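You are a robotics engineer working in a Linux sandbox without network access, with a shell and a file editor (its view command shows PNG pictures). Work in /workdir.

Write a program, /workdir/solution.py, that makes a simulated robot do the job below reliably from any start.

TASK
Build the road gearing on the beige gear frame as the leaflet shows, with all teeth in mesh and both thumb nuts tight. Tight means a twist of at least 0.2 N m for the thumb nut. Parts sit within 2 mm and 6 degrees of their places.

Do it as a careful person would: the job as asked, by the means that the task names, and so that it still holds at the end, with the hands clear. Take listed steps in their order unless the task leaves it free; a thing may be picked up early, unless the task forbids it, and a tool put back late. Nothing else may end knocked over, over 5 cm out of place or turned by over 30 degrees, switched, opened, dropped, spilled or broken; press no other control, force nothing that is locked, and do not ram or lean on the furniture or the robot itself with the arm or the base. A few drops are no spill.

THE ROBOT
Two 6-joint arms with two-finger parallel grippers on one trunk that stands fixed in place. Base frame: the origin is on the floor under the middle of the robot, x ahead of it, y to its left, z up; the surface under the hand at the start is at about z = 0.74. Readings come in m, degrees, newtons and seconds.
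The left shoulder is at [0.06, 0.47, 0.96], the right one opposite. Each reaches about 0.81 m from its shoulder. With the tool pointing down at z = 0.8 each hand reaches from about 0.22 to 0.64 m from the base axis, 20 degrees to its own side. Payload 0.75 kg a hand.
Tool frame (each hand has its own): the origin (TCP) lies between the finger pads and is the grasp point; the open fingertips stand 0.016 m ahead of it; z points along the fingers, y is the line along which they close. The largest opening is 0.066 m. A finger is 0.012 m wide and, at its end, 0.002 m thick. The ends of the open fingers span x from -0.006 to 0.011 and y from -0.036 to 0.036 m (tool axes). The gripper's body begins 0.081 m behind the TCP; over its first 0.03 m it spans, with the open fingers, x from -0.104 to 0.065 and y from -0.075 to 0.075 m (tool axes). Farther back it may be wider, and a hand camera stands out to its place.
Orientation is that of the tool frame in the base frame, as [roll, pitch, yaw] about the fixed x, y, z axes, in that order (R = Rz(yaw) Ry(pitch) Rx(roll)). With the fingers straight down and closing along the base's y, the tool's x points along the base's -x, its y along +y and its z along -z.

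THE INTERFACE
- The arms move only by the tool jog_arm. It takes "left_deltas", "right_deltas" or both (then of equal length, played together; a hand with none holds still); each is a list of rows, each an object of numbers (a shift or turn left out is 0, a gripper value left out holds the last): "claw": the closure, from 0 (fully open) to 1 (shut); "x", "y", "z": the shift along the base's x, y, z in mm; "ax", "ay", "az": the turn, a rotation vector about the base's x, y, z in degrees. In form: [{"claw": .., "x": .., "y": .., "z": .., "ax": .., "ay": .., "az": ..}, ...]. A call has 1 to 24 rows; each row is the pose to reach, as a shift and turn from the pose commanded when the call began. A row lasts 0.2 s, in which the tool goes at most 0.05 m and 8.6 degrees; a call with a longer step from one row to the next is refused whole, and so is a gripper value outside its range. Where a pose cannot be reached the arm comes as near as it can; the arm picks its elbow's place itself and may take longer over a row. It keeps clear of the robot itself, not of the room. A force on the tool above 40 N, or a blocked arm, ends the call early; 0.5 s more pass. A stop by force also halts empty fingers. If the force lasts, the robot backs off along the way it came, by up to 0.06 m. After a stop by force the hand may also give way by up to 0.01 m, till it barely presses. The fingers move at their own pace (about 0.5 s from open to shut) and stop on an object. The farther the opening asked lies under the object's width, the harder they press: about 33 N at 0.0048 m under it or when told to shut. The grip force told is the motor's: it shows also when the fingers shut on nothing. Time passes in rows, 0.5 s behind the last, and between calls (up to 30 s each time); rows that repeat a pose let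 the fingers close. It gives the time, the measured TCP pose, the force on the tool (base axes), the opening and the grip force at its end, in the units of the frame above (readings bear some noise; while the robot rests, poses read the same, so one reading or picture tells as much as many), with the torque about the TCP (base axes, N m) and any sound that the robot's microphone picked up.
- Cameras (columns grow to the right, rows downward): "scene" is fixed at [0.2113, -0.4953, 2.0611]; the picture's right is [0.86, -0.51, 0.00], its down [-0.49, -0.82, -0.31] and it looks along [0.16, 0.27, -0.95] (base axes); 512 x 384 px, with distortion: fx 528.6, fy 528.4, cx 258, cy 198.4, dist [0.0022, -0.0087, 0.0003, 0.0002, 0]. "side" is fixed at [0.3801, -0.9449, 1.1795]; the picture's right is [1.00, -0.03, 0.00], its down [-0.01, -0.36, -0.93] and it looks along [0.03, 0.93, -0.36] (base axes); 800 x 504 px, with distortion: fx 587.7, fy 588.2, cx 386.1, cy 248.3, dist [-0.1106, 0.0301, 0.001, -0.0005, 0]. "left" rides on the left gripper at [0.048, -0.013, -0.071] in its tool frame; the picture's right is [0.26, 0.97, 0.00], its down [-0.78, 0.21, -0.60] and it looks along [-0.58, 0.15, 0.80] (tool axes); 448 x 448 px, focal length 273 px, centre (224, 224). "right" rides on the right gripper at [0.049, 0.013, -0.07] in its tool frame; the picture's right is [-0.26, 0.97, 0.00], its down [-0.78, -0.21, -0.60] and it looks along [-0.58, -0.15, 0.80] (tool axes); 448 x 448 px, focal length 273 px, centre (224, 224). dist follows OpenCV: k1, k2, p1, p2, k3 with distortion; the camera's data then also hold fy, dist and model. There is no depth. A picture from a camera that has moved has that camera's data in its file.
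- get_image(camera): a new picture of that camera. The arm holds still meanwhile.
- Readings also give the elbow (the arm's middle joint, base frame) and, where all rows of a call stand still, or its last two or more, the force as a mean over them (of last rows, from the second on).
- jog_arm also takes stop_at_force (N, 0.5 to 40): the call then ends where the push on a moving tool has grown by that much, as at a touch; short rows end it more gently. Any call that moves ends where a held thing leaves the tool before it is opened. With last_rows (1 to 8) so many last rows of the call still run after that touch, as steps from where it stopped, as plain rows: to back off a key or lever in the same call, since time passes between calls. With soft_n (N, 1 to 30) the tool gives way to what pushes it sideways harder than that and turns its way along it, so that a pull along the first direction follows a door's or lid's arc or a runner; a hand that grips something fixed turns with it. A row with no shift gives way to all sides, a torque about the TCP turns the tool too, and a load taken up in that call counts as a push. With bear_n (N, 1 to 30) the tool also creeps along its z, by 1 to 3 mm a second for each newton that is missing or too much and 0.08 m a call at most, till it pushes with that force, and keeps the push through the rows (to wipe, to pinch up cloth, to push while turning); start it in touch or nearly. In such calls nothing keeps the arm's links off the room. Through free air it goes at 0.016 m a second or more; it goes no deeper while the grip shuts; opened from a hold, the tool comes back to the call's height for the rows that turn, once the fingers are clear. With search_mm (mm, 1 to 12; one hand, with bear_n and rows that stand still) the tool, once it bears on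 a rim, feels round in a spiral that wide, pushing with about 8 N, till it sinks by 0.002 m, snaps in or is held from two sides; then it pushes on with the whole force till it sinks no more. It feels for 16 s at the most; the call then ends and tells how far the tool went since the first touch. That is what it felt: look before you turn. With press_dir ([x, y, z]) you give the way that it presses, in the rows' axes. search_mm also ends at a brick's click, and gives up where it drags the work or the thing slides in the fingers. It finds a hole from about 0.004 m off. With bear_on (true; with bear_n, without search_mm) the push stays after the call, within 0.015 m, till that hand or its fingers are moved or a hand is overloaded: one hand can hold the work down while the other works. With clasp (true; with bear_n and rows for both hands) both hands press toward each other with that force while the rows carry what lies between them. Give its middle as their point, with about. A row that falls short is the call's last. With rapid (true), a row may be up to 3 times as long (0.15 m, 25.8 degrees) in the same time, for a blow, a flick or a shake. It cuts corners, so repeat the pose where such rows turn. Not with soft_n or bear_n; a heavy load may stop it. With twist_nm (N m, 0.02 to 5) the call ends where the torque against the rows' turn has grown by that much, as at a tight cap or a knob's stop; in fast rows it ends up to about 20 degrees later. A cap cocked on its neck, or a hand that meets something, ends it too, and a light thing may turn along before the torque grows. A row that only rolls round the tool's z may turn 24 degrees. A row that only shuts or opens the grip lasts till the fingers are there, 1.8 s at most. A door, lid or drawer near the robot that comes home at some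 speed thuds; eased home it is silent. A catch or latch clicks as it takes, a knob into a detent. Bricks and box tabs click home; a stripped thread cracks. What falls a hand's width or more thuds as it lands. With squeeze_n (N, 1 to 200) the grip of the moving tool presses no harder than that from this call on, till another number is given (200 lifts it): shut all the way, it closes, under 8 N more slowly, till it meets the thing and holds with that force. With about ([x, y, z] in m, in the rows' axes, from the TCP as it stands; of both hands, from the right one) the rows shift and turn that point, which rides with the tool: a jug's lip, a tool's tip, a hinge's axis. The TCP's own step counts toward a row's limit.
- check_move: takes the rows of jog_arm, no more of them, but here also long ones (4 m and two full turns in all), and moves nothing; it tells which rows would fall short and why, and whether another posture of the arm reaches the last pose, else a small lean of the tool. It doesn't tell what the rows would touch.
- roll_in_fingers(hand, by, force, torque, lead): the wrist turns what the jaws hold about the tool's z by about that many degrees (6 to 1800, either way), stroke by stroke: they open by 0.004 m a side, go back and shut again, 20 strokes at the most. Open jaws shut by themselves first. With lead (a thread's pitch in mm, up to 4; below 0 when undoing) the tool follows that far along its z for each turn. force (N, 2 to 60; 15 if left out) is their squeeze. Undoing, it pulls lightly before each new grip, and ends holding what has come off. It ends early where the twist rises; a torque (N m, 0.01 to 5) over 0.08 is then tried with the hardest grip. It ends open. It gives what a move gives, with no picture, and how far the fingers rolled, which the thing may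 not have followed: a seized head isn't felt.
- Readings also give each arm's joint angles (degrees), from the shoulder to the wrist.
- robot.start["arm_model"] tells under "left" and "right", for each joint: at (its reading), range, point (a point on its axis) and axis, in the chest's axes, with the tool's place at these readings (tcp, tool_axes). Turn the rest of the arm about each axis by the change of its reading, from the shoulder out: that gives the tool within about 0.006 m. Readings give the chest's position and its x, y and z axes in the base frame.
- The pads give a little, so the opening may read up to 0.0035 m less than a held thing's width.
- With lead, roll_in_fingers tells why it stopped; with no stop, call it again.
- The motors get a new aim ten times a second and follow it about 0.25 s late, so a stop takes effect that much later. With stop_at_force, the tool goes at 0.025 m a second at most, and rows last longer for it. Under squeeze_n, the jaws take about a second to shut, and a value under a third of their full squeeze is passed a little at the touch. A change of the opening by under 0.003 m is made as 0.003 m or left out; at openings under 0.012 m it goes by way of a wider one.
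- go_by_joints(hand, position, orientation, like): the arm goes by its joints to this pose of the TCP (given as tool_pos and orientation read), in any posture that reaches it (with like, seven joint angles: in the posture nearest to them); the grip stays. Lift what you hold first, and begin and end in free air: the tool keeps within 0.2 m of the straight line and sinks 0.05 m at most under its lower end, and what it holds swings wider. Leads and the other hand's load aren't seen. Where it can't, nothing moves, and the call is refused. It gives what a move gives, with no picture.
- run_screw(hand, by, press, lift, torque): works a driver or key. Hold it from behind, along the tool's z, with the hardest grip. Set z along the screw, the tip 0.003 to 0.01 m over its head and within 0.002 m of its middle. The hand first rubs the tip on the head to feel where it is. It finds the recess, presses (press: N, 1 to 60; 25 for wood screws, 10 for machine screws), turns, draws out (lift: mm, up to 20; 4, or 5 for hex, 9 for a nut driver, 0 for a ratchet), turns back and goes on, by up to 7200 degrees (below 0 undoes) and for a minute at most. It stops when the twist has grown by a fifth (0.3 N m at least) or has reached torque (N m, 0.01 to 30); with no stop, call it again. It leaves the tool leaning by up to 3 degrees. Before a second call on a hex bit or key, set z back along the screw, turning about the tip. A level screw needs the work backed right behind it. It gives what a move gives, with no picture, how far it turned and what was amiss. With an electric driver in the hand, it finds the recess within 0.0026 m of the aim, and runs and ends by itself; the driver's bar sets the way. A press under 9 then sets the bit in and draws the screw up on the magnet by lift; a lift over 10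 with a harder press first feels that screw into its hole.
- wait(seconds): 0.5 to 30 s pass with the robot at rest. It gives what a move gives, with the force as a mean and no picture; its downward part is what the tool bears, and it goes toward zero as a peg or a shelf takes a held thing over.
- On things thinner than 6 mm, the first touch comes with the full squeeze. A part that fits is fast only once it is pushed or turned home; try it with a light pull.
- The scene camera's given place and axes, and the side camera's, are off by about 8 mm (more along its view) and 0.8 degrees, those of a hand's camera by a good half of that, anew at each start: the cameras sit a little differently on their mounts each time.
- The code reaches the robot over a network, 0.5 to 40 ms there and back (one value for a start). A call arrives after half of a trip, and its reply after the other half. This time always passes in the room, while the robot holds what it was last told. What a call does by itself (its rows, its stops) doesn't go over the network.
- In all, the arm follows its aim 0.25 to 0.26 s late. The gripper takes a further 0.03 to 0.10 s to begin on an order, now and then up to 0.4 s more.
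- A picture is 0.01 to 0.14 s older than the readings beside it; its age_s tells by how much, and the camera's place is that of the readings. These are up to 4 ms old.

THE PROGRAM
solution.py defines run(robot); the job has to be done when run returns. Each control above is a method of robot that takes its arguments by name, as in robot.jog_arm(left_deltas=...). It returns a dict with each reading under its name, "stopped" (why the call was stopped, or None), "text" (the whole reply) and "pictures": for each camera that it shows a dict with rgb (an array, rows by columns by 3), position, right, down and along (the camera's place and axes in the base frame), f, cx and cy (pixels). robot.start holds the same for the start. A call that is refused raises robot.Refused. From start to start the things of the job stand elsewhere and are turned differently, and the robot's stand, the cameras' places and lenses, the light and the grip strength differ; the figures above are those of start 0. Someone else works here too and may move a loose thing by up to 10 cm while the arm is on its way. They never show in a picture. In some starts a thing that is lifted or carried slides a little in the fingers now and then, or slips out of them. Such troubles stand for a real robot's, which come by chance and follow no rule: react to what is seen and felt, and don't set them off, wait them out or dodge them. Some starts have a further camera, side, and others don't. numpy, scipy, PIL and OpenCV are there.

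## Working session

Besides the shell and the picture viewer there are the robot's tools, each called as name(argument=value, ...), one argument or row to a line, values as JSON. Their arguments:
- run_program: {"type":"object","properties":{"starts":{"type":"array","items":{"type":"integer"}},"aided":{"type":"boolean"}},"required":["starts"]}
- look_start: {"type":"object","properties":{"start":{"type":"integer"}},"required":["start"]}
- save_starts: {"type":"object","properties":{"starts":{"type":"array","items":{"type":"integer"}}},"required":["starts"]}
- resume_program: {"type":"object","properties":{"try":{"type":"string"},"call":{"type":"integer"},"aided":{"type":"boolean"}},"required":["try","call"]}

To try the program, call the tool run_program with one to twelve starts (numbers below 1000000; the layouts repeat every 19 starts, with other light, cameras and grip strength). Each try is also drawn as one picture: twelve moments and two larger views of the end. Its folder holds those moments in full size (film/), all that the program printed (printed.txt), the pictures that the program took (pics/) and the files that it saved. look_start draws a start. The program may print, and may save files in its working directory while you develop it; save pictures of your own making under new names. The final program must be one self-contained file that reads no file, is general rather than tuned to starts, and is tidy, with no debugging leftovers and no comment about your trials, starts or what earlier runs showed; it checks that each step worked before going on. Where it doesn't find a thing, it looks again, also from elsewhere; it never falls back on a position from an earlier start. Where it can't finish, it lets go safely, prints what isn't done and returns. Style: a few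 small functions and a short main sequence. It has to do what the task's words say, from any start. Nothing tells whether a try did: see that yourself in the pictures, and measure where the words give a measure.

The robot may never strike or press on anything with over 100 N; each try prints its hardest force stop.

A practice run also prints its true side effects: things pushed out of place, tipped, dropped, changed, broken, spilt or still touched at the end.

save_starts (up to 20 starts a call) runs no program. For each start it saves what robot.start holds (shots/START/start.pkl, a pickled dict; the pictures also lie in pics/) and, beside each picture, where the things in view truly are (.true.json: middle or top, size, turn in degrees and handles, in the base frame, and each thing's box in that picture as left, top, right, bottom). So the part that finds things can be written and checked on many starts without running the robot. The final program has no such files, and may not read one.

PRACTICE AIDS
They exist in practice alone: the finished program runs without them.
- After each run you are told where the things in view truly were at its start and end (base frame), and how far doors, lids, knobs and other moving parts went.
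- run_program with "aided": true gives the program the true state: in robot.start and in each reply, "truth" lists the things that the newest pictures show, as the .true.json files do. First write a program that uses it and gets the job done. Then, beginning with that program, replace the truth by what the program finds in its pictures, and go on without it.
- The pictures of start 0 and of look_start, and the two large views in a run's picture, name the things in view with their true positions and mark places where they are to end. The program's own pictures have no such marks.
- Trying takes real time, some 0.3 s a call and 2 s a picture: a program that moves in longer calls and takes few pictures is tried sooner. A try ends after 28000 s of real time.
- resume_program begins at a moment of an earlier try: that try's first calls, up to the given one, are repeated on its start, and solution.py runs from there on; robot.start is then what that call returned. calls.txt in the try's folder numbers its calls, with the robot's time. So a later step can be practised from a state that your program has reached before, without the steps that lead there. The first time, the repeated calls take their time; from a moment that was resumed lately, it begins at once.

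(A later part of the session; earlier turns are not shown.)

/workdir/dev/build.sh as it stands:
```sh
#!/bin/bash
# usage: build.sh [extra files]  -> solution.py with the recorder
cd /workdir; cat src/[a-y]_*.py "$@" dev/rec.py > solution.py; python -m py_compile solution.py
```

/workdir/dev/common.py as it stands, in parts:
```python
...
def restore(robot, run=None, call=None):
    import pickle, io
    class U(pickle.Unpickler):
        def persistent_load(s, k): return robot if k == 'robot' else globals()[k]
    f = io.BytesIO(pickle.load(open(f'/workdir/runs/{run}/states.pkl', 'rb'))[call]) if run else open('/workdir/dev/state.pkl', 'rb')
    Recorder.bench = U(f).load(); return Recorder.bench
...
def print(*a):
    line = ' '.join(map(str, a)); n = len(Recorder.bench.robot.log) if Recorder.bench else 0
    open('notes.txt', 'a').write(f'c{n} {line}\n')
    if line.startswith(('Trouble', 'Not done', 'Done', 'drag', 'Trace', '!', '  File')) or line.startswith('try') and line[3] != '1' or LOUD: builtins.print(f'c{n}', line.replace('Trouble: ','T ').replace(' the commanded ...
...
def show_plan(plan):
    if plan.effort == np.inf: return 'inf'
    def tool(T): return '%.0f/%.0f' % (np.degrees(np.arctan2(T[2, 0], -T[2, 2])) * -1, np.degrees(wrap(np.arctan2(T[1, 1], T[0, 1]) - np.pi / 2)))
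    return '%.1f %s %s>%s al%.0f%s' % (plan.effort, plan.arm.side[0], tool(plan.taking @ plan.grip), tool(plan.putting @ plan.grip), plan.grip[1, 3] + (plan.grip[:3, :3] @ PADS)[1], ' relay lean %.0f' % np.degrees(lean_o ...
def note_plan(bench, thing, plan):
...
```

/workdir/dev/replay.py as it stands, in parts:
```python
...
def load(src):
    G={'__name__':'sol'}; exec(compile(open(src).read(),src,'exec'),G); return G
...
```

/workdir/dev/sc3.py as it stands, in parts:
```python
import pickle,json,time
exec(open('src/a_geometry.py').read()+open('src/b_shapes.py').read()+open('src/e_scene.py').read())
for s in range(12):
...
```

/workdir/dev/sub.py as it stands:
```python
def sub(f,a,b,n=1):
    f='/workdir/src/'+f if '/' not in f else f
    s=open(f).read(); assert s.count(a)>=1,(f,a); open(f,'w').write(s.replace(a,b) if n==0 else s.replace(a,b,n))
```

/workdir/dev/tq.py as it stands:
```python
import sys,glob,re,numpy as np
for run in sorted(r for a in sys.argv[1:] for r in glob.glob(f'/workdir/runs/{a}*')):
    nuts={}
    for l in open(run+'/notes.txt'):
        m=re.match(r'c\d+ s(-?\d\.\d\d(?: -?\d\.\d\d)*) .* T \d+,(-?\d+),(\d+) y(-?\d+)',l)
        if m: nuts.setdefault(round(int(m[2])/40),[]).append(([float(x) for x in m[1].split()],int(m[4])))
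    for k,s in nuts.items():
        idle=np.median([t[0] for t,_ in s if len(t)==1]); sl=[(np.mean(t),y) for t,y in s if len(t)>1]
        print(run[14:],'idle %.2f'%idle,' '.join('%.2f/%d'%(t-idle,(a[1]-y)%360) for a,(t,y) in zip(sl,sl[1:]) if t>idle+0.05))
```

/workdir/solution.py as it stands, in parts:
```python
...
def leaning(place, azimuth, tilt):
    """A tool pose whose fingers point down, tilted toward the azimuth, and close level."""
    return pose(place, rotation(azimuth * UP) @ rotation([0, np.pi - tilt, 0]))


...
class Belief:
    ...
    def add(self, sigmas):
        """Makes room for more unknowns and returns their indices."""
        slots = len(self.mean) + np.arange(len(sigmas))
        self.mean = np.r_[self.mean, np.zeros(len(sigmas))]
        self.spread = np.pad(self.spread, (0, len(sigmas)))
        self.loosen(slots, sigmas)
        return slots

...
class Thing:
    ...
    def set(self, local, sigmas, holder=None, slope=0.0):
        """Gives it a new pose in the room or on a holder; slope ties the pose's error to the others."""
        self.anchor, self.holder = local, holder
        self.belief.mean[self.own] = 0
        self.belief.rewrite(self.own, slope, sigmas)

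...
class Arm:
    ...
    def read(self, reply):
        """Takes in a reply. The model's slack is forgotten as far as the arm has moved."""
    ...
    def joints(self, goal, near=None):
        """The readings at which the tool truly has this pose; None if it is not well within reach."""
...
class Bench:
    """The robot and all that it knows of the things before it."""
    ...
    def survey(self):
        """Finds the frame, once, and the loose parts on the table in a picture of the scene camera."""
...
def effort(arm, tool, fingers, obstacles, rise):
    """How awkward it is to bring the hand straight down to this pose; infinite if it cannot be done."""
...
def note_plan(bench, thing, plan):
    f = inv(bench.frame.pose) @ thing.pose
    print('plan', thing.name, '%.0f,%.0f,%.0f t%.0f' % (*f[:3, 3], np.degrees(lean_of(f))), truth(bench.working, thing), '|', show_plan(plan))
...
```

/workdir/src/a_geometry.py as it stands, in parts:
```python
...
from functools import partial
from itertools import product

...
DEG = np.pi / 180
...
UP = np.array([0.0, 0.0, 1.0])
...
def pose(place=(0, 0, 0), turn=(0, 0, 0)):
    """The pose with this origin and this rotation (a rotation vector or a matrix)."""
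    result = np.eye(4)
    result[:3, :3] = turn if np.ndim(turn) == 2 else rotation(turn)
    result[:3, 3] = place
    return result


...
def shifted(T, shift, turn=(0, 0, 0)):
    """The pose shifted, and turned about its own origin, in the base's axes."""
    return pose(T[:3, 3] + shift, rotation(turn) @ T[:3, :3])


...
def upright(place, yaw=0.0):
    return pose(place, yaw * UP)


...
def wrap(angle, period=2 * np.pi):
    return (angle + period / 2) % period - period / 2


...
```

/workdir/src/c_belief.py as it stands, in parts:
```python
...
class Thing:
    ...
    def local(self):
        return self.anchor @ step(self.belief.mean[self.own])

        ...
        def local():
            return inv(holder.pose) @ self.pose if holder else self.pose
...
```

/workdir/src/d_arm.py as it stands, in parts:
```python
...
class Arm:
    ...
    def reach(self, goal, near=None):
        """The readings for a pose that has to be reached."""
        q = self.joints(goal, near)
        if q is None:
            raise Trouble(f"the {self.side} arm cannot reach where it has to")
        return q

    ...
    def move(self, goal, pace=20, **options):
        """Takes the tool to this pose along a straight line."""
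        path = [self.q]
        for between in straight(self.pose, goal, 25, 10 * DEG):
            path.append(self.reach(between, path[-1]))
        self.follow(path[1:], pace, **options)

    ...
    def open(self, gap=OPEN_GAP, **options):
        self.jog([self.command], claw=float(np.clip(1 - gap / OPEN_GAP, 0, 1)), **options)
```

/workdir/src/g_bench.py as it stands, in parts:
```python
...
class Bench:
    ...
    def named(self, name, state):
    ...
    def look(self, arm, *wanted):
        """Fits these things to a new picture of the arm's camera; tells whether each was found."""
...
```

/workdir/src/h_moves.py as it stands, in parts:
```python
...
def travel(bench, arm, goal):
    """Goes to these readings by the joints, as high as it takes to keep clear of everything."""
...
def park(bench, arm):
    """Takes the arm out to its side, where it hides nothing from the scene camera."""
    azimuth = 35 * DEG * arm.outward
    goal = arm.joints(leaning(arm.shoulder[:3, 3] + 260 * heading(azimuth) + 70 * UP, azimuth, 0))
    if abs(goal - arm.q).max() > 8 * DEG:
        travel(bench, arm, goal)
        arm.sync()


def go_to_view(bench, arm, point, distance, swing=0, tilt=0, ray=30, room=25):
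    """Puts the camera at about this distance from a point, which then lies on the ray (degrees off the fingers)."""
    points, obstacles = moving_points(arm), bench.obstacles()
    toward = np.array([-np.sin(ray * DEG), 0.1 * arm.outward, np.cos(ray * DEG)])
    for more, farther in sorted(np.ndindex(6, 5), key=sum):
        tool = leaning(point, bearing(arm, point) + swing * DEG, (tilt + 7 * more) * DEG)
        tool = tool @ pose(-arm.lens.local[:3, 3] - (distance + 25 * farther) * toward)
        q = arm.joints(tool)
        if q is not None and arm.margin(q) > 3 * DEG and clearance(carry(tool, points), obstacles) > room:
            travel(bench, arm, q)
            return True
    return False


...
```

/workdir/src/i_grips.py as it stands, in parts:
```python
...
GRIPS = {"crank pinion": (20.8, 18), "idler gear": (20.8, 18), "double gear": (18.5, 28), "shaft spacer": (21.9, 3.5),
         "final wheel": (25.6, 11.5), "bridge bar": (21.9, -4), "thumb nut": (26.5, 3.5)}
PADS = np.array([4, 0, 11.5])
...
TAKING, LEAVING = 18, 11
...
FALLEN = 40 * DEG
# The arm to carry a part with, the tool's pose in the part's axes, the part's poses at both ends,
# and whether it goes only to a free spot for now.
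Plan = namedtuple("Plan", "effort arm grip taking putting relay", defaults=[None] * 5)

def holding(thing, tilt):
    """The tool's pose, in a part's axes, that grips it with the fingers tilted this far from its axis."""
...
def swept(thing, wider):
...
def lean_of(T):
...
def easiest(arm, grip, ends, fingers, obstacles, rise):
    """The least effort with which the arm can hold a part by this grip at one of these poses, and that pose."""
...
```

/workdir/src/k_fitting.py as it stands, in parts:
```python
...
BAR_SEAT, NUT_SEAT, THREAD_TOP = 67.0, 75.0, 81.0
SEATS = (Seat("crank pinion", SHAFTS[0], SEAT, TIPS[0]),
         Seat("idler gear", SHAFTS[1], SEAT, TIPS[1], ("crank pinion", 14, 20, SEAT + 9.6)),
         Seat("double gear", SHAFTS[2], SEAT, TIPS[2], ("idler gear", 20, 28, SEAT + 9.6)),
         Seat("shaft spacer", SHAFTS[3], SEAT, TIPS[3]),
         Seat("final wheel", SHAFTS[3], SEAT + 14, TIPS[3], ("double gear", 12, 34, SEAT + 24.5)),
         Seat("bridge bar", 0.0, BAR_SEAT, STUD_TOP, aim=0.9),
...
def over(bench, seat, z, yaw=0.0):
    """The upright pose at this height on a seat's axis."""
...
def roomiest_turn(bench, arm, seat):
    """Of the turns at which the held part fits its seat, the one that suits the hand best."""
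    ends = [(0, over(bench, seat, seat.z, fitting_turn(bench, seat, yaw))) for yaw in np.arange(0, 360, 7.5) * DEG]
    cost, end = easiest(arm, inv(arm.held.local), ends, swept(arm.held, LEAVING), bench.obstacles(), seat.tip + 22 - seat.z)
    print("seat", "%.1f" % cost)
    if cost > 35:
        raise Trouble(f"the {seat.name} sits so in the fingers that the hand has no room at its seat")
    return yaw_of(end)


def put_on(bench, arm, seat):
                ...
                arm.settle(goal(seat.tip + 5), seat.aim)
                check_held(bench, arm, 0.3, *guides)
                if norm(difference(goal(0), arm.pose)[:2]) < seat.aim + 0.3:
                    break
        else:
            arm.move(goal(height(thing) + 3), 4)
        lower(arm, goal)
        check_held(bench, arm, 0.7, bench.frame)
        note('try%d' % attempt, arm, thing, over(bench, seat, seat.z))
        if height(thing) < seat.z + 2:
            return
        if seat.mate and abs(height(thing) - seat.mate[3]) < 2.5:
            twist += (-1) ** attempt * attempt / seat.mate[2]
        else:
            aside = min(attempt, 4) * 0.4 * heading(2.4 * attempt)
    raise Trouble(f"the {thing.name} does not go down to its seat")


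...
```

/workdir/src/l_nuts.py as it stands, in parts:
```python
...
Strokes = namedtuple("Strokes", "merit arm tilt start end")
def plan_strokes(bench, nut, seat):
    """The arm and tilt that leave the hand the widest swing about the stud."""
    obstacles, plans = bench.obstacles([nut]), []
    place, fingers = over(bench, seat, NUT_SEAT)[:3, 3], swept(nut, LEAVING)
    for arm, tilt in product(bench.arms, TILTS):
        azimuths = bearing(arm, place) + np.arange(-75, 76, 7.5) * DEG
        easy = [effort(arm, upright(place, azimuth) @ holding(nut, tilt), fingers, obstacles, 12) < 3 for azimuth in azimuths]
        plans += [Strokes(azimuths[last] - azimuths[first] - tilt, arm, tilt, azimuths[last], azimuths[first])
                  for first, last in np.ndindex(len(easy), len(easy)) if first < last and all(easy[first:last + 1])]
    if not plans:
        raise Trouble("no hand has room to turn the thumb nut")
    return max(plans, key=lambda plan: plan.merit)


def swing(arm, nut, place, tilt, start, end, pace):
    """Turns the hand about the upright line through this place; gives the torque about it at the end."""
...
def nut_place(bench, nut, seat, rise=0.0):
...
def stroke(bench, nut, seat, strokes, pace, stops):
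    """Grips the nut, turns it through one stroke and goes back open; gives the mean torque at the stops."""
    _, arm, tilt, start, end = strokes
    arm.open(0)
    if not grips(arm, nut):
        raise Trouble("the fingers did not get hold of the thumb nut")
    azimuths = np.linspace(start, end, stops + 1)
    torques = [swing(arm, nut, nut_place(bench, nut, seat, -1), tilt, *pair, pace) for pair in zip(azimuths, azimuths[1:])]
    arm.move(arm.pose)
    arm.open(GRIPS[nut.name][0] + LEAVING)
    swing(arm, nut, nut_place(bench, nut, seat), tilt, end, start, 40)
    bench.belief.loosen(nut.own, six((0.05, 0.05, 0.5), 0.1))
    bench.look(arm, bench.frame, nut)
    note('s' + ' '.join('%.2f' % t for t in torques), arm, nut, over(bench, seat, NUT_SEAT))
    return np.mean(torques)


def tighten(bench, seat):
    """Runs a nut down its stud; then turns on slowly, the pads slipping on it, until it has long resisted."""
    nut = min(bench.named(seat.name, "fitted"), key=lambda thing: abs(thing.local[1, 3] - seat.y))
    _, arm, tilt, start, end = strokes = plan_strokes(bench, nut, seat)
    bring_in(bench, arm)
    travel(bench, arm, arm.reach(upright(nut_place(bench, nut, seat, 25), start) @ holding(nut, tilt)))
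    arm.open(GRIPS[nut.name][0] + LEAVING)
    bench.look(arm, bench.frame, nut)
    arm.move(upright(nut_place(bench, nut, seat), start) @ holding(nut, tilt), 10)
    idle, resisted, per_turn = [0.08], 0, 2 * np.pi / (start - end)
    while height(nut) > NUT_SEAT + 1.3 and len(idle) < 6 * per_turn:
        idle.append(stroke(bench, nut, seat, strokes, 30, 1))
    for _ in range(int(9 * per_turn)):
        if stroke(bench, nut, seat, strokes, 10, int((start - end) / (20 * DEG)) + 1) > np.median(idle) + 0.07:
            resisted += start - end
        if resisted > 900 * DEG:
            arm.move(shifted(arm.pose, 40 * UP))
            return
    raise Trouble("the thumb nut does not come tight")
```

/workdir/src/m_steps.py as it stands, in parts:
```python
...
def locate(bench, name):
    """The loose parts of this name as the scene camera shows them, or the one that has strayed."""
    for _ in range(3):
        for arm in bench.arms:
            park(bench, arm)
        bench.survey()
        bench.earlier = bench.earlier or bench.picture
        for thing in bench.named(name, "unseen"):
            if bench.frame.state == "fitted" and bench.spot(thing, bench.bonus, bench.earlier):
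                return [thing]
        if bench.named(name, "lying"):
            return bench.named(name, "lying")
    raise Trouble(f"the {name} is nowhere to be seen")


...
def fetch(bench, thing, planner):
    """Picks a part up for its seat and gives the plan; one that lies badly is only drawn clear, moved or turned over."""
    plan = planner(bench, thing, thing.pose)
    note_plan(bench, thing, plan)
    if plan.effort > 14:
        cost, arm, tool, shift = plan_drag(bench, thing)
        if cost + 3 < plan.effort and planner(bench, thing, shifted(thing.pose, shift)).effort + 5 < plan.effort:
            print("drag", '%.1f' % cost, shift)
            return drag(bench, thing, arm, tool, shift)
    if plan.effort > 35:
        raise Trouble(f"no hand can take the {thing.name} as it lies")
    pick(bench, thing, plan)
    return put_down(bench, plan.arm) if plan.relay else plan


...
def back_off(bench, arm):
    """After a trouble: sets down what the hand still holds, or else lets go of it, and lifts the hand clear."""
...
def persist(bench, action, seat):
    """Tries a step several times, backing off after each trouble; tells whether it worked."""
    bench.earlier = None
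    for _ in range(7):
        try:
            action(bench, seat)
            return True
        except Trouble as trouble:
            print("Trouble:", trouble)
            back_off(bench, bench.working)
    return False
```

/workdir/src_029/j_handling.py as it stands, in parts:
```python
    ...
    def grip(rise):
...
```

```bash
cd /workdir && python dev/tq.py 035 032 031 030 | cut -c1-400; grep -n "Trouble" runs/035_start3/notes.txt | cut -c1-200; cat runs/035_start3/notes.txt | awk '$2 ~ /^s-?[0-9]/' | cut -c1-170 | tail -45
```

```text
76:c832 Trouble: the right arm was stopped: stopped in row 12 (right hand): the held thing left the tool; the commanded pose is now the measured one
77:c840 Trouble: the fingers did not get hold of the thumb nut
78:c847 Trouble: the fingers did not get hold of the thumb nut
79:c854 Trouble: the fingers did not get hold of the thumb nut
c418 s0.09  0.6,-0.6,5.1 r0.7,-0.5 F-4,6,1 M-0.03 g37.8 T 506,43,79 y104 t0
c426 s0.07  0.6,-0.6,4.7 r0.7,-0.5 F-4,6,1 M-0.09 g37.8 T 506,43,79 y-32 t0
c434 s0.07  0.6,-0.6,4.2 r0.7,-0.5 F-4,5,1 M-0.08 g37.8 T 506,43,79 y-167 t0
c442 s0.08  0.6,-0.7,4.0 r0.7,-0.5 F-3,6,1 M-0.06 g37.8 T 506,43,78 y58 t0
c450 s0.12  0.5,-0.7,3.5 r0.6,-0.6 F-3,6,1 M-0.09 g37.8 T 506,43,78 y-78 t0
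c458 s0.10  0.5,-0.7,3.1 r0.6,-0.6 F-3,5,0 M-0.07 g37.8 T 506,43,78 y147 t0
c466 s0.10  0.5,-0.7,2.7 r0.6,-0.6 F-4,6,2 M-0.06 g37.8 T 506,43,77 y12 t0
c474 s0.09  0.5,-0.7,2.4 r0.6,-0.6 F-3,5,1 M-0.05 g37.8 T 506,43,77 y-123 t0
c482 s0.11  0.5,-0.7,2.0 r0.6,-0.6 F-4,5,1 M-0.04 g37.8 T 506,43,76 y102 t0
c490 s0.07  0.5,-0.6,1.7 r0.6,-0.6 F-4,6,1 M-0.05 g37.8 T 506,43,76 y-33 t0
c498 s0.10  0.5,-0.6,1.2 r0.6,-0.6 F-4,7,1 M-0.05 g37.8 T 506,43,76 y-168 t0
c511 s0.14 0.13 0.10 0.04 0.05 0.09 0.04 0.5,-0.6,0.9 r0.6,-0.6 F-4,6,1 M-0.06 g37.8 T 506,43,75 y57 t0
c524 s0.10 0.13 0.09 0.05 0.06 0.09 0.30 0.5,-0.6,0.5 r0.6,-0.6 F-4,6,1 M-0.07 g37.9 T 506,43,75 y-71 t0
c537 s0.32 0.25 0.11 0.19 0.20 0.24 0.33 0.5,-0.6,0.4 r0.6,-0.6 F-4,6,2 M-0.09 g37.8 T 506,43,75 y-74 t0
c550 s0.25 0.15 0.18 0.18 0.20 0.29 0.36 0.5,-0.6,0.3 r0.6,-0.6 F-3,6,1 M-0.06 g37.8 T 506,43,75 y-76 t0
c563 s0.23 0.15 0.14 0.11 0.25 0.32 0.34 0.5,-0.6,0.4 r0.6,-0.6 F-4,6,2 M-0.06 g37.8 T 506,43,75 y-78 t0
c576 s0.17 0.20 0.19 0.11 0.32 0.25 0.30 0.5,-0.6,0.5 r0.6,-0.6 F-3,6,1 M-0.06 g37.8 T 506,43,75 y-80 t0
c589 s0.20 0.23 0.20 0.24 0.27 0.17 0.28 0.5,-0.6,0.3 r0.6,-0.6 F-4,6,1 M-0.08 g37.8 T 506,43,75 y-81 t0
c602 s0.22 0.22 0.23 0.25 0.32 0.21 0.18 0.5,-0.6,0.3 r0.6,-0.6 F-4,6,3 M-0.04 g37.6 T 506,43,75 y-83 t0
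c615 s0.21 0.22 0.23 0.27 0.31 0.25 0.22 0.5,-0.6,0.3 r0.6,-0.6 F-3,6,2 M-0.06 g37.4 T 506,43,75 y-84 t0
c632 s0.09  0.6,0.6,5.5 r0.5,-0.1 F6,6,-1 M-0.07 g37.0 T 506,-119,81 y58 t0
c640 s0.07  0.6,0.7,5.0 r0.5,-0.1 F6,5,-1 M-0.10 g37.8 T 506,-119,80 y-92 t0
c648 s0.10  0.5,0.7,4.5 r0.4,-0.1 F6,4,-1 M-0.03 g37.8 T 506,-119,80 y119 t0
c656 s0.04  0.5,0.8,4.0 r0.5,0.0 F5,4,-1 M-0.04 g37.9 T 506,-119,79 y-29 t0
c664 s0.09  0.5,0.8,3.6 r0.5,0.1 F7,4,-0 M-0.04 g37.8 T 506,-119,79 y-179 t0
c672 s0.06  0.5,0.8,3.2 r0.5,0.1 F6,6,-2 M-0.03 g37.8 T 506,-119,78 y32 t0
c680 s0.11  0.5,0.8,2.8 r0.5,0.0 F5,4,-2 M-0.04 g37.8 T 506,-119,78 y-116 t0
c688 s0.06  0.5,0.8,2.4 r0.4,0.0 F7,5,-1 M-0.04 g37.0 T 506,-119,78 y94 t0
c696 s0.07  0.5,0.7,2.1 r0.4,-0.0 F5,4,-2 M-0.06 g37.8 T 506,-119,77 y-55 t0
c704 s0.05  0.5,0.7,1.6 r0.4,-0.0 F6,5,-2 M-0.06 g37.6 T 506,-119,77 y157 t0
c712 s0.04  0.5,0.7,1.1 r0.3,0.0 F6,5,-1 M-0.06 g37.1 T 506,-119,76 y9 t0
c726 s0.06 0.07 0.07 0.08 0.05 0.06 0.04 0.07 0.5,0.7,0.8 r0.3,0.1 F5,4,-2 M-0.04 g37.6 T 506,-119,76 y-139 t0
c740 s0.06 0.09 0.09 0.08 0.05 0.05 0.03 0.08 0.4,0.8,0.5 r0.4,0.1 F4,1,-1 M-0.01 g37.6 T 506,-119,76 y71 t0
c754 s0.07 0.05 0.07 0.08 0.04 0.07 0.09 0.12 0.4,0.8,0.2 r0.4,0.1 F3,1,-1 M-0.06 g37.0 T 506,-119,75 y-76 t0
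c768 s0.04 0.10 0.08 0.15 0.17 0.21 0.34 0.19 0.4,0.8,-0.1 r0.3,0.2 F7,6,-1 M-0.03 g37.8 T 506,-119,75 y-159 t0
c782 s0.26 0.24 0.11 0.13 0.25 0.22 0.30 0.14 0.3,0.8,-0.1 r0.3,0.1 F7,5,-1 M-0.03 g37.8 T 506,-119,75 y-161 t0
c796 s0.22 0.18 0.12 0.22 0.23 0.26 0.23 0.16 0.3,0.7,-0.2 r0.3,0.1 F3,3,-1 M-0.06 g37.8 T 506,-119,75 y-163 t0
c810 s0.18 0.17 0.10 0.14 0.24 0.23 0.19 0.13 0.4,0.8,-0.1 r0.3,0.1 F6,4,-1 M-0.06 g37.9 T 506,-119,75 y-165 t0
c824 s0.16 0.18 0.16 0.22 0.29 0.14 0.18 0.17 0.3,0.7,-0.3 r0.3,0.1 F7,6,-0 M-0.03 g37.4 T 506,-119,75 y-167 t0
c875 s0.16 0.33 0.24 0.20 0.31 0.12 0.26 0.09 0.3,0.7,-0.1 r0.3,0.2 F3,2,0 M-0.05 g37.3 T 506,-119,75 y-170 t0
c889 s0.28 0.21 0.10 0.30 0.12 0.19 0.36 0.28 0.3,0.7,-0.3 r0.3,0.2 F4,4,-0 M-0.02 g37.9 T 506,-119,75 y-177 t0
c903 s0.28 0.34 0.25 0.13 0.05 0.27 0.25 0.25 0.3,0.7,-0.1 r0.3,0.2 F1,1,-0 M-0.07 g37.0 T 506,-119,75 y180 t0
c917 s0.34 0.18 0.08 0.39 0.14 0.22 0.39 0.22 0.3,0.7,-0.2 r0.3,0.2 F5,4,-0 M-0.06 g37.8 T 506,-119,75 y179 t0
c931 s0.33 0.32 0.26 0.31 0.10 0.26 0.20 0.24 0.3,0.8,-0.1 r0.2,0.2 F5,4,-0 M-0.04 g37.8 T 506,-119,75 y177 t0
c945 s0.23 0.37 0.23 0.38 0.12 0.23 0.23 0.30 0.3,0.8,-0.1 r0.3,0.2 F4,3,-1 M-0.08 g37.6 T 506,-119,75 y176 t0Traceback (most recent call last):
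  File "/workdir/dev/tq.py", line 4, in <module>
    for l in open(run+'/notes.txt'):
             ~~~~^^^^^^^^^^^^^^^^^^
FileNotFoundError: [Errno 2] No such file or directory: '/workdir/runs/031_start12/notes.txt'
```

```bash
cd /workdir && cat dev/lg.py dev/sv.py dev/sub.py | head -80; ls dev
```

```text
"""lg.py RUN first last: the calls of a run"""
import sys; sys.path.insert(0,'/workdir/dev')
from replay import *
run=find(sys.argv[1]); _,L=pickle.load(open(run+'/log.pkl','rb'))
a,b=int(sys.argv[2]),int(sys.argv[3]); names=sys.argv[4:]
for i,(n,k,r) in enumerate(L[a-1:b],a):
    if isinstance(r,tuple): print(i,n,r); continue
    tr=' '.join('%s %d,%d,%d y%d t%d'%(t['name'].split()[-1],*np.round(1000*np.array(t['centre'][:2])),round(1000*t['foot_top_z'][0]-740),t['yaw'],t['tilt']) for t in r.get('truth') or [] if any(x in t['name'] for x in names))
    if n=='get_image': print(i,'img',k['camera'],tr); continue
    s=k.get('hand') or ('left' if 'left_deltas' in k else 'right'); rows=k.get(s+'_deltas',[{}])
    print(i,n[:3],s[0],'%.0fs'%r['clock'],'n%d'%len(rows),'claw%.2f'%rows[0]['claw'] if 'claw' in rows[0] else '','%d,%d,%d'%tuple(np.round(1000*np.array(r[s+'_tool_pos'])-[0,0,740])),'F%.0f,%.0f,%.0f'%tuple(r[s+'_contact_force']),'M%.2f'%r[s+'_torque'][2],'g%.1f/%.0f'%(1000*r[s+'_finger_gap'],r[s+'_gripper_force']),tr,(r['stopped'] or '')[:70],*[l for l in r['text'].split('\n') if not l.startswith(('left', 'right', 'chest', 'clock','stopped'))])
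"""sv.py RUN scale ncols [crop=x0,y0,x1,y1] [plain] call...: draws the fits of these picture calls; sv.py RUN t a b: lists them"""
import sys; sys.path.insert(0,'/workdir/dev')
from replay import *
import types
run=find(sys.argv[1]); V={v['call']:types.SimpleNamespace(**v) for v in pickle.load(open(run+'/views.pkl','rb'))}
if sys.argv[2] in 'tf':
    for c,v in V.items():
        if int(sys.argv[3])<=c<=int(sys.argv[4]) and (sys.argv[2]=='t' or not all(f['ok'] for f in v.fits)): print(c,v.side[0],' | '.join(f"{f['name'].split()[-1][:4]}{'' if f['ok'] else ' FAIL'} {f['merit']:.2f} n{len(f['at'])} d{np.linalg.norm(f['shift'][:3]):.1f}/{np.degrees(np.linalg.norm(f['shift'][3:])):.1f}" for f in v.fits))
    sys.exit()
L=pickle.load(open(run+'/log.pkl','rb'))[1]; idx=[];crop=None;dots=True
for s in sys.argv[4:]:
    if s.startswith('crop='): crop=list(map(int,s[5:].split(',')))
    elif s=='plain': dots=False
    elif '-' in s: a,b=map(int,s.split('-')); idx+=[c for c in V if a<=c<=b]
    else: idx.append(int(s))
for c in idx: V[c].rgb=cv2.imdecode(L[c-1][2]['pictures'][V[c].side]['rgb'],1)
mont([draw(V[k],'',float(sys.argv[2]),crop,dots) for k in idx],int(sys.argv[3]))
def sub(f,a,b,n=1):
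    f='/workdir/src/'+f if '/' not in f else f
    s=open(f).read(); assert s.count(a)>=1,(f,a); open(f,'w').write(s.replace(a,b) if n==0 else s.replace(a,b,n))
base.py
build.sh
cases.pkl
cases2.py
ckpt.py
collect1.py
common.py
diff1.py
fallen.py
ff3.py
fitall.py
fitall2.py
fitall3.py
fitfinger.py
fitfinger2.py
fitframe.py
ft.py
ft2.py
ft3.py
grips.py
idp.py
idq.py
idr.py
ids.py
im.py
kerr.py
kerr2.py
kin.py
lagdata.py
lg.py
merits.py
mounts.pkl
off.py
off12.py
off_bar.py
offall.sh
ortho.py
plot.py
rec.py
replay.py
sc1.py
sc2.py
sc3.py
short.py
show.py
state.pkl
sub.py
sv.py
t1.py
tq.py
vis0.py
x1.py
x10.py
x11.py
x12.py
x13.py
x14.py
x2.py
x3.py
x4.py
x5.py
x6.py
x7.py
x8.py
x9.py
```

```bash
cd /workdir && python - <<'E'
import pickle
S=pickle.load(open('runs/032_start0/states.pkl','rb')); print([k for k in S if 300<k<360])
E
python dev/lg.py 032_start0 312 345 nut | cut -c1-170; python - <<'E'
import pickle
L=pickle.load(open('/workdir/runs/035_start4/log.pkl','rb'))[1]
print([t for t in L[-20][2]['truth'] if 'nut' in t['name']][:1])
E
python dev/tq.py 035 032 | cut -c1-300
```

```text
[303, 320, 331, 340, 349, 358]
312 jog r 455s n9  607,-219,115 F0,-1,1 M0.00 g25.5/33 nut 606,-57,81 y-86 t0 nut 605,-218,94 y88 t1 
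313 img right nut 606,-57,81 y-86 t0 nut 605,-218,94 y88 t1
314 jog r 456s n3  607,-219,110 F1,0,1 M-0.06 g25.5/34 nut 606,-57,81 y-86 t0 nut 605,-218,89 y88 t1 
315 jog r 458s n3  608,-219,106 F2,1,1 M-0.02 g25.5/33 nut 606,-57,81 y-86 t0 nut 605,-218,85 y88 t0 
316 jog r 459s n3  608,-219,102 F0,-1,5 M0.02 g25.5/33 nut 606,-57,81 y-86 t0 nut 606,-218,81 y88 t0 
317 jog r 460s n3  609,-219,102 F-1,-2,13 M-0.01 g25.5/34 nut 606,-57,81 y-86 t0 nut 606,-218,81 y88 t0 
318 jog r 461s n4  609,-219,102 F-6,-3,17 M0.00 g25.5/32 nut 606,-57,81 y-86 t0 nut 606,-218,81 y88 t0 
319 img right nut 606,-57,81 y-86 t0 nut 606,-218,81 y88 t0
320 jog r 462s n2  608,-219,102 F-2,-0,-3 M-0.06 g25.5/33 nut 606,-57,81 y-86 t0 nut 606,-218,81 y88 t0 
321 jog r 463s n1 claw0.43 608,-220,102 F-3,-2,-0 M0.00 g37.4/0 nut 606,-57,81 y-86 t0 nut 606,-218,81 y88 t0 
322 jog r 465s n5  608,-220,132 F1,1,-2 M0.00 g37.4/0 nut 606,-57,81 y-86 t0 nut 606,-218,81 y88 t0 
323 img right nut 606,-57,81 y-86 t0 nut 606,-218,81 y88 t0
324 img right nut 606,-57,81 y-86 t0 nut 606,-218,81 y88 t0
325 jog r 471s n15  606,-64,126 F-1,-2,1 M-0.03 g37.4/0 nut 606,-57,81 y-86 t0 nut 606,-218,81 y88 t0 
326 jog r 472s n1 claw0.43 606,-63,125 F-2,-2,1 M-0.02 g37.4/0 nut 606,-57,81 y-86 t0 nut 606,-218,81 y88 t0 
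327 img right nut 606,-57,81 y-86 t0 nut 606,-218,81 y88 t0
328 jog r 474s n5  605,-63,96 F-3,-1,0 M0.00 g37.4/0 nut 606,-57,81 y-86 t0 nut 606,-218,81 y88 t0 
329 jog r 475s n1 claw1.00 605,-63,96 F-1,-1,3 M0.07 g25.5/33 nut 606,-57,81 y-87 t0 nut 606,-218,81 y88 t0 
330 jog r 479s n17  603,-59,99 F-6,-5,-0 M0.07 g25.5/33 nut 606,-57,81 y-161 t0 nut 606,-218,81 y88 t0 
331 jog r 480s n2  603,-59,99 F-2,-2,2 M-0.10 g25.5/33 nut 606,-57,81 y-161 t0 nut 606,-218,81 y88 t0 
332 jog r 480s n1 claw0.43 603,-58,99 F5,5,-0 M-0.02 g37.4/0 nut 606,-57,81 y-161 t0 nut 606,-218,81 y88 t0 
333 jog r 484s n17  605,-62,100 F-8,-4,0 M-0.05 g37.4/0 nut 606,-57,81 y-161 t0 nut 606,-218,81 y88 t0 
334 img right nut 606,-57,81 y-161 t0 nut 606,-218,81 y88 t0
335 jog r 486s n1 claw1.00 605,-62,100 F-9,-5,3 M-0.05 g25.5/34 nut 606,-57,81 y-161 t0 nut 606,-218,81 y88 t0 
336 jog r 490s n17  605,-59,103 F-4,-5,0 M0.05 g25.5/33 nut 606,-57,81 y124 t0 nut 606,-218,81 y88 t0 
337 jog r 491s n2  605,-59,103 F2,2,-1 M-0.06 g25.5/33 nut 606,-57,81 y123 t0 nut 606,-218,81 y88 t0 
338 jog r 491s n1 claw0.43 605,-58,103 F1,1,0 M0.00 g37.4/0 nut 606,-57,81 y123 t0 nut 606,-218,81 y88 t0 
339 jog r 495s n17  605,-62,100 F-6,-3,0 M-0.06 g37.4/0 nut 606,-57,81 y123 t0 nut 606,-218,81 y88 t0 
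340 img right nut 606,-57,81 y123 t0 nut 606,-218,81 y88 t0
341 jog r 496s n1 claw1.00 606,-61,101 F-6,-2,-0 M-0.10 g25.7/33 nut 606,-57,81 y123 t0 nut 606,-218,81 y88 t0 
342 jog r 500s n17  605,-59,104 F-6,-7,1 M0.10 g25.7/33 nut 606,-57,80 y49 t0 nut 606,-218,81 y88 t0 
343 jog r 502s n2  605,-59,104 F3,3,-2 M-0.01 g25.7/34 nut 606,-57,80 y49 t0 nut 606,-218,81 y88 t0 
344 jog r 502s n1 claw0.43 605,-59,104 F-3,-3,0 M0.02 g37.7/0 nut 606,-57,80 y49 t0 nut 606,-218,81 y88 t0 
345 jog r 506s n17  605,-62,100 F-8,-4,0 M-0.04 g37.7/0 nut 606,-57,80 y49 t0 nut 606,-218,81 y88 t0 
[{'name': 'thumb nut', 'centre': [0.506, 0.043, 0.821], 'size': [0.027, 0.027, 0.013], 'yaw': -105.0, 'tilt': 0, 'foot_top_z': [0.815, 0.828]}]
032_start0 idle 0.07 0.11/56 0.23/2 0.21/2 0.24/3 0.27/2 0.26/2 0.27/1 0.21/2 0.24/1 0.20/1 0.24/2 0.23/1
032_start0 idle 0.07 0.17/78 0.24/6 0.22/4 0.25/3 0.25/4 0.27/2
032_start12 idle 0.10 0.22/4 0.22/4 0.21/2 0.17/3 0.18/2 0.15/2
032_start12 idle 0.07 0.20/16 0.21/3 0.22/3 0.20/3 0.22/2 0.21/2 0.18/2 0.21/2
035_start3 idle 0.09 0.14/3 0.14/2 0.13/2 0.13/2 0.14/1 0.14/2 0.15/1
035_start3 idle 0.07 0.09/83 0.14/2 0.13/2 0.10/2 0.12/2 0.14/3 0.16/7 0.16/3 0.17/1 0.18/2 0.19/1
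035_start4 idle 0.08 0.11/2 0.10/2 0.13/2 0.12/1 0.11/2 0.11/1 0.11/1
035_start4 idle 0.08 0.08/82 0.12/10 0.10/1 0.09/1 0.12/1 0.12/1
```

```bash
cd /workdir && cat > dev/x15.py <<'E'
def yaw_true(arm, nut):
    return min([t for t in arm.reply['truth'] if t['name'] == 'thumb nut'], key=lambda t: norm(1000 * np.array(t['centre']) - nut.pose[:3, 3]))['yaw']
def probe(bench, seat, way, n):
    nut = min(bench.named(seat.name, "fitted"), key=lambda thing: abs(thing.local[1, 3] - seat.y))
    _, arm, tilt, start, end = plan_strokes(bench, nut, seat)
    if way > 0: start, end = end, start
    travel(bench, arm, arm.reach(upright(nut_place(bench, nut, seat, 25), start) @ holding(nut, tilt)))
    bench.look(arm, bench.frame, nut)
    arm.move(upright(nut_place(bench, nut, seat), start) @ holding(nut, tilt), 10)
    arm.open(0, squeeze_n=200)
    out = ['g%.0f' % arm.reply[arm.side + '_gripper_force']]; y0 = yaw_true(arm, nut)
    for k in range(n):
        m = swing(arm, nut, nut_place(bench, nut, seat, -1), tilt, start + way * k * 2 * DEG, start + way * (k + 1) * 2 * DEG, 10)
        out.append('%d:%d' % (wrap(yaw_true(arm, nut) - y0, 360), round(100 * m)))
    builtins.print('probe', way, *out)
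    arm.move(arm.pose); arm.open(GRIPS[nut.name][0] + LEAVING); arm.move(shifted(arm.pose, 40 * UP))
def run(robot):
    bench = restore(robot, '032_start0', 331)
    arm = bench.arms[1]
    arm.open(37.5, squeeze_n=20); arm.move(shifted(arm.pose, 40 * UP))
    tighten(bench, SEATS[-1]); builtins.print('force', arm.reply['right_gripper_force'])
    probe(bench, SEATS[-1], 1, 32)
    arm.open(50, squeeze_n=20)
    tighten(bench, SEATS[-2])
    probe(bench, SEATS[-2], -1, 20)
    probe(bench, SEATS[-2], 1, 32)
E
dev/build.sh dev/common.py dev/x15.py; ls runs | grep 032
```

```text
032_start0
032_start12
```

resume_program(
  try="032_start0",
  call=331,
  aided=true,
)

```text
start 0: the program ran to its end; ended at 1816 s after 693 calls; force stops 0; side effects: none; picture: runs/036_start0/film.png
truly, at the start (base frame, m): crank pinion middle [0.449, -0.031, 0.759], turned -155.0 degrees; idler gear middle [0.514, 0.079, 0.759], turned -172.0 degrees; double gear middle [0.394, 0.151, 0.759], turned 166.0 degrees; shaft spacer middle [0.5, -0.332, 0.747], turned 101.0 degrees; final wheel middle [0.401, -0.364, 0.752], turned -38.0 degrees; bridge bar middle [0.364, -0.158, 0.762], turned -82.0 degrees; thumb nut middle [0.644, -0.405, 0.747], turned -86.0 degrees; thumb nut middle [0.455, -0.244, 0.747], turned 88.0 degrees; bar rest middle [0.364, -0.158, 0.749], turned -82.0 degrees
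truly, at the end (base frame, m): crank pinion middle [0.606, -0.057, 0.787], turned 145.0 degrees; idler gear middle [0.606, -0.1, 0.787], turned 170.0 degrees; double gear middle [0.606, -0.16, 0.787], turned 116.0 degrees; shaft spacer middle [0.606, -0.218, 0.775], turned 117.0 degrees; final wheel middle [0.606, -0.218, 0.794], turned -62.0 degrees; bridge bar middle [0.607, -0.138, 0.811], turned -90.0 degrees; thumb nut middle [0.606, -0.057, 0.822], turned -55.0 degrees; thumb nut middle [0.606, -0.218, 0.821], turned 83.0 degrees; leaflet middle [0.81, -0.035, 0.873], turned -78.0 degrees; bar rest middle [0.364, -0.158, 0.749], turned -82.0 degrees
force 0.1
probe 1 g33 0:-36 1:-37 1:-35 1:-31 1:-28 1:-28 2:-27 2:-34 2:-38 3:-46 3:-43 3:-42 4:-44 4:-41 4:-35 5:-31 5:-29 5:-25 5:-22 5:-23 6:-21 6:-27 6:-31 6:-28 7:-34 7:-34 7:-35 8:-30 8:-30 8:-31 8:-24 9:-24
probe -1 g34 0:24 0:26 0:29 0:30 -1:38 -1:38 -1:42 -1:40 -2:35 -2:32 -2:27 -2:17 -2:30 -2:28 -2:14 -3:38 -3:38 -3:42 -3:32 -3:27
probe 1 g33 0:-33 1:-29 3:-36 5:-34 6:-34 6:-43 8:-38 8:-40 10:-37 12:-32 13:-26 16:-14 18:-26 19:-24 21:-18 24:-22 26:-17 28:-14 30:-15 32:-11 34:-15 37:-9 39:-7 41:-8 43:-10 46:-5 47:-4 50:-9 52:-9 54:-6 56:-5 58:-5
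```

```bash
cd /workdir && ls runs/036_start0; python dev/tq.py 036 | cut -c1-300; python - <<'E'
import pickle
L=pickle.load(open('/workdir/runs/036_start0/log.pkl','rb'))[1]
f=[round(r['right_gripper_force']) for n,k,r in L if n=='jog_arm' and k.get('right_deltas',[{}])[0].get('claw')==1]
print(f)
E
```

```text
calls.txt
film
film.png
log.pkl
notes.txt
pics
printed.txt
solution.py
states.pkl
views.pkl
036_start0 idle 0.07 0.16/3 0.17/2 0.16/2 0.17/2 0.17/2 0.14/2 0.15/1
036_start0 idle 0.07 0.16/26 0.20/2 0.18/1 0.19/1 0.09/1 0.13/1 0.09/1 0.08/1 0.12/1 0.11/1 0.09/0 0.10/1 0.11/1 0.14/1 0.14/1 0.18/0
[18, 17, 18, 17, 18, 19, 18, 18, 18, 17, 18, 18, 19, 19, 18, 18, 18, 17, 18, 19, 20, 19, 19, 33, 18, 19, 18, 17, 19, 19, 17, 19, 18, 19, 19, 19, 18, 19, 17, 20, 18, 19, 19, 19, 20, 19, 18, 19, 19, 19, 19, 18, 18, 19, 19, 19, 18, 19, 18, 19, 20, 19, 17, 17, 19, 17, 17, 19, 19, 19, 18, 18, 18, 18, 34, 33]
```

```bash
cd /workdir && cp -r src src_036 && python - <<'E'
exec(open('dev/sub.py').read())
sub('k_fitting.py','''    print("seat", "%.1f" % cost)\n''','''    print("seat", "%.1f" % cost)  #dev\n''')
sub('k_fitting.py','''over(bench, seat, seat.z))\n        if height''','''over(bench, seat, seat.z))  #dev\n        if height''')
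sub('l_nuts.py','''over(bench, seat, NUT_SEAT))\n    return np.mean''','''over(bench, seat, NUT_SEAT))  #dev\n    return np.mean''')
sub('m_steps.py','''    note_plan(bench, thing, plan)\n''','''    note_plan(bench, thing, plan)  #dev\n''')
sub('m_steps.py','''% cost, shift)\n''','''% cost, shift)  #dev\n''')
sub('m_steps.py','''over(bench, seat, seat.z))\n            return''','''over(bench, seat, seat.z))  #dev\n            return''')
# strokes of at most 105 degrees
sub('l_nuts.py','''    """The arm and tilt that leave the hand the widest swing about the stud."""''','''    """The arm and tilt that leave the hand a wide swing about the stud, but none so wide that the pads walk off the nut."""''')
sub('l_nuts.py','''        easy = [effort(arm, upright(place, azimuth) @ holding(nut, tilt), fingers, obstacles, 12) < 3 for azimuth in azimuths]
        plans += [Strokes(azimuths[last] - azimuths[first] - tilt, arm, tilt, azimuths[last], azimuths[first])
                  for first, last in np.ndindex(len(easy), len(easy)) if first < last and all(easy[first:last + 1])]
''','''        efforts = [effort(arm, upright(place, azimuth) @ holding(nut, tilt), fingers, obstacles, 12) for azimuth in azimuths]
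        for end, start in combinations(range(len(azimuths)), 2):
            sweep, hardest = azimuths[start] - azimuths[end], max(efforts[end:start + 1])
            if sweep < 110 * DEG and hardest < 3:
                plans.append(Strokes(sweep - tilt - hardest / 20, arm, tilt, azimuths[start], azimuths[end]))
''')
sub('l_nuts.py','np.median(idle) + 0.07','np.median(idle) + 0.06')
sub('a_geometry.py','from itertools import product','from itertools import combinations, dropwhile, product')
sub('m_steps.py','''            back_off(bench, bench.working)
    return False
''','''            back_off(bench, bench.working)
            park_both(bench)
    return False
''')
sub('m_steps.py','''        for arm in bench.arms:
            park(bench, arm)
        bench.survey()''','''        park_both(bench)
        bench.survey()''')
sub('h_moves.py','''def go_to_view(''','''def park_both(bench):
    for arm in bench.arms:
        with suppress(Trouble):
            park(bench, arm)


def go_to_view(''')
open('src/z_main.py','w').write('''def run(robot):
    bench = Bench(robot)
    persist(bench, clear_the_way, SEATS[0])
    missing = list(dropwhile(partial(persist, bench, mount), SEATS))
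    loose = [seat for seat in SEATS[-2:] if missing or not persist(bench, tighten, seat)]
    park_both(bench)
    for seat in missing:
        print(f"Not done: the {seat.name} is not fitted.")
    for seat in loose:
        print(f"Not done: the {'left' if seat.y > 0 else 'right'} thumb nut is not tight.")
    if not loose:
        print("Done: the gearing is built and both thumb nuts are tight.")
''')
E
cat > dev/final.sh <<'E'
#!/bin/bash
cd /workdir; cat src/[a-z]_*.py | grep -v '#dev$' > solution.py; python -m py_compile solution.py
E
chmod +x dev/final.sh; dev/final.sh; python -m pyflakes solution.py 2>&1 | head; grep -n "putting" solution.py; awk 'length>125' solution.py | wc -l; wc solution.py
```

```text
python3.13: No module named pyflakes
1030:Plan = namedtuple("Plan", "effort arm grip taking putting relay", defaults=[None] * 5)
1110:            second, putting = easiest(arm, grip, goals, swept(thing, LEAVING), obstacles, rise)
1111:            best = min(best, Plan(cost + first + second, arm, grip, taking, putting), key=lambda plan: plan.effort)
1333:# ---------------------------------------------------------------- putting parts on the frame
6
 1624 10114 78507 solution.py
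```

```bash
cd /workdir && python - <<'E'
exec(open('dev/sub.py').read())
sub('i_grips.py','''# The arm to carry a part with, the tool's pose in the part's axes, the part's poses at both ends,
# and whether it goes only to a free spot for now.
Plan = namedtuple("Plan", "effort arm grip taking putting relay", defaults=[None] * 5)''','''# The arm to carry a part with, the tool's pose in the part's axes, the part's pose as it is taken,
# and whether it goes only to a free spot for now.
Plan = namedtuple("Plan", "effort arm grip taking relay", defaults=[None] * 4)''')
sub('i_grips.py','''            second, putting = easiest(arm, grip, goals, swept(thing, LEAVING), obstacles, rise)
            best = min(best, Plan(cost + first + second, arm, grip, taking, putting), key=lambda plan: plan.effort)''','''            second = easiest(arm, grip, goals, swept(thing, LEAVING), obstacles, rise)[0]
            best = min(best, Plan(cost + first + second, arm, grip, taking), key=lambda plan: plan.effort)''')
sub('h_moves.py','goal = arm.joints(leaning(arm.shoulder','goal = arm.reach(leaning(arm.shoulder')
sub('m_steps.py','except Trouble as trouble:','except (Trouble, np.linalg.LinAlgError) as trouble:')
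sub('dev/common.py',"""'%.1f %s %s>%s al%.0f%s' % (plan.effort, plan.arm.side[0], tool(plan.taking @ plan.grip), tool(plan.putting @ plan.grip), plan.grip[1, 3] + (plan.grip[:3, :3] @ PADS)[1], ' relay lean %.0f' % np.degrees(lean_of(plan.putting)) if plan.relay else '')""","""'%.1f %s %s al%.0f%s' % (plan.effort, plan.arm.side[0], tool(plan.taking @ plan.grip), plan.grip[1, 3] + (plan.grip[:3, :3] @ PADS)[1], ' relay' if plan.relay else '')""")
E
dev/final.sh; python - <<'E'
import ast,re
s=open('/workdir/solution.py').read(); t=ast.parse(s)
names=set()
for n in ast.walk(t):
    if isinstance(n,ast.FunctionDef): names.add(n.name)
for n in t.body:
    if isinstance(n,ast.Assign):
        for x in ast.walk(n.targets[0]):
            if isinstance(x,ast.Name): names.add(x.id)
    if isinstance(n,(ast.Import,ast.ImportFrom)): names|={a.asname or a.name for a in n.names}
print([n for n in names if len(re.findall(r'\b'+n+r'\b',s))<2])
E
grep -n "print\|note(" solution.py
```

```text
['run']
567:def footprint(x, y, sizes, yaw):
581:        outside = footprint(x, y, sizes, yaw)
854:                self.spot(thing, self.bonus - 9 * (footprint(x, y, LOOKS["frame"][2], 0) < 0))
868:            self.note(thing, place, yaw)
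869:            self.bonus[footprint(GRID_X - place[0], GRID_Y - place[1], sizes, yaw) < 4] = -9
872:    def note(self, thing, place, yaw):
1607:            print("Trouble:", trouble)
1620:        print(f"Not done: the {seat.name} is not fitted.")
1622:        print(f"Not done: the {'left' if seat.y > 0 else 'right'} thumb nut is not tight.")
1624:        print("Done: the gearing is built and both thumb nuts are tight.")
```

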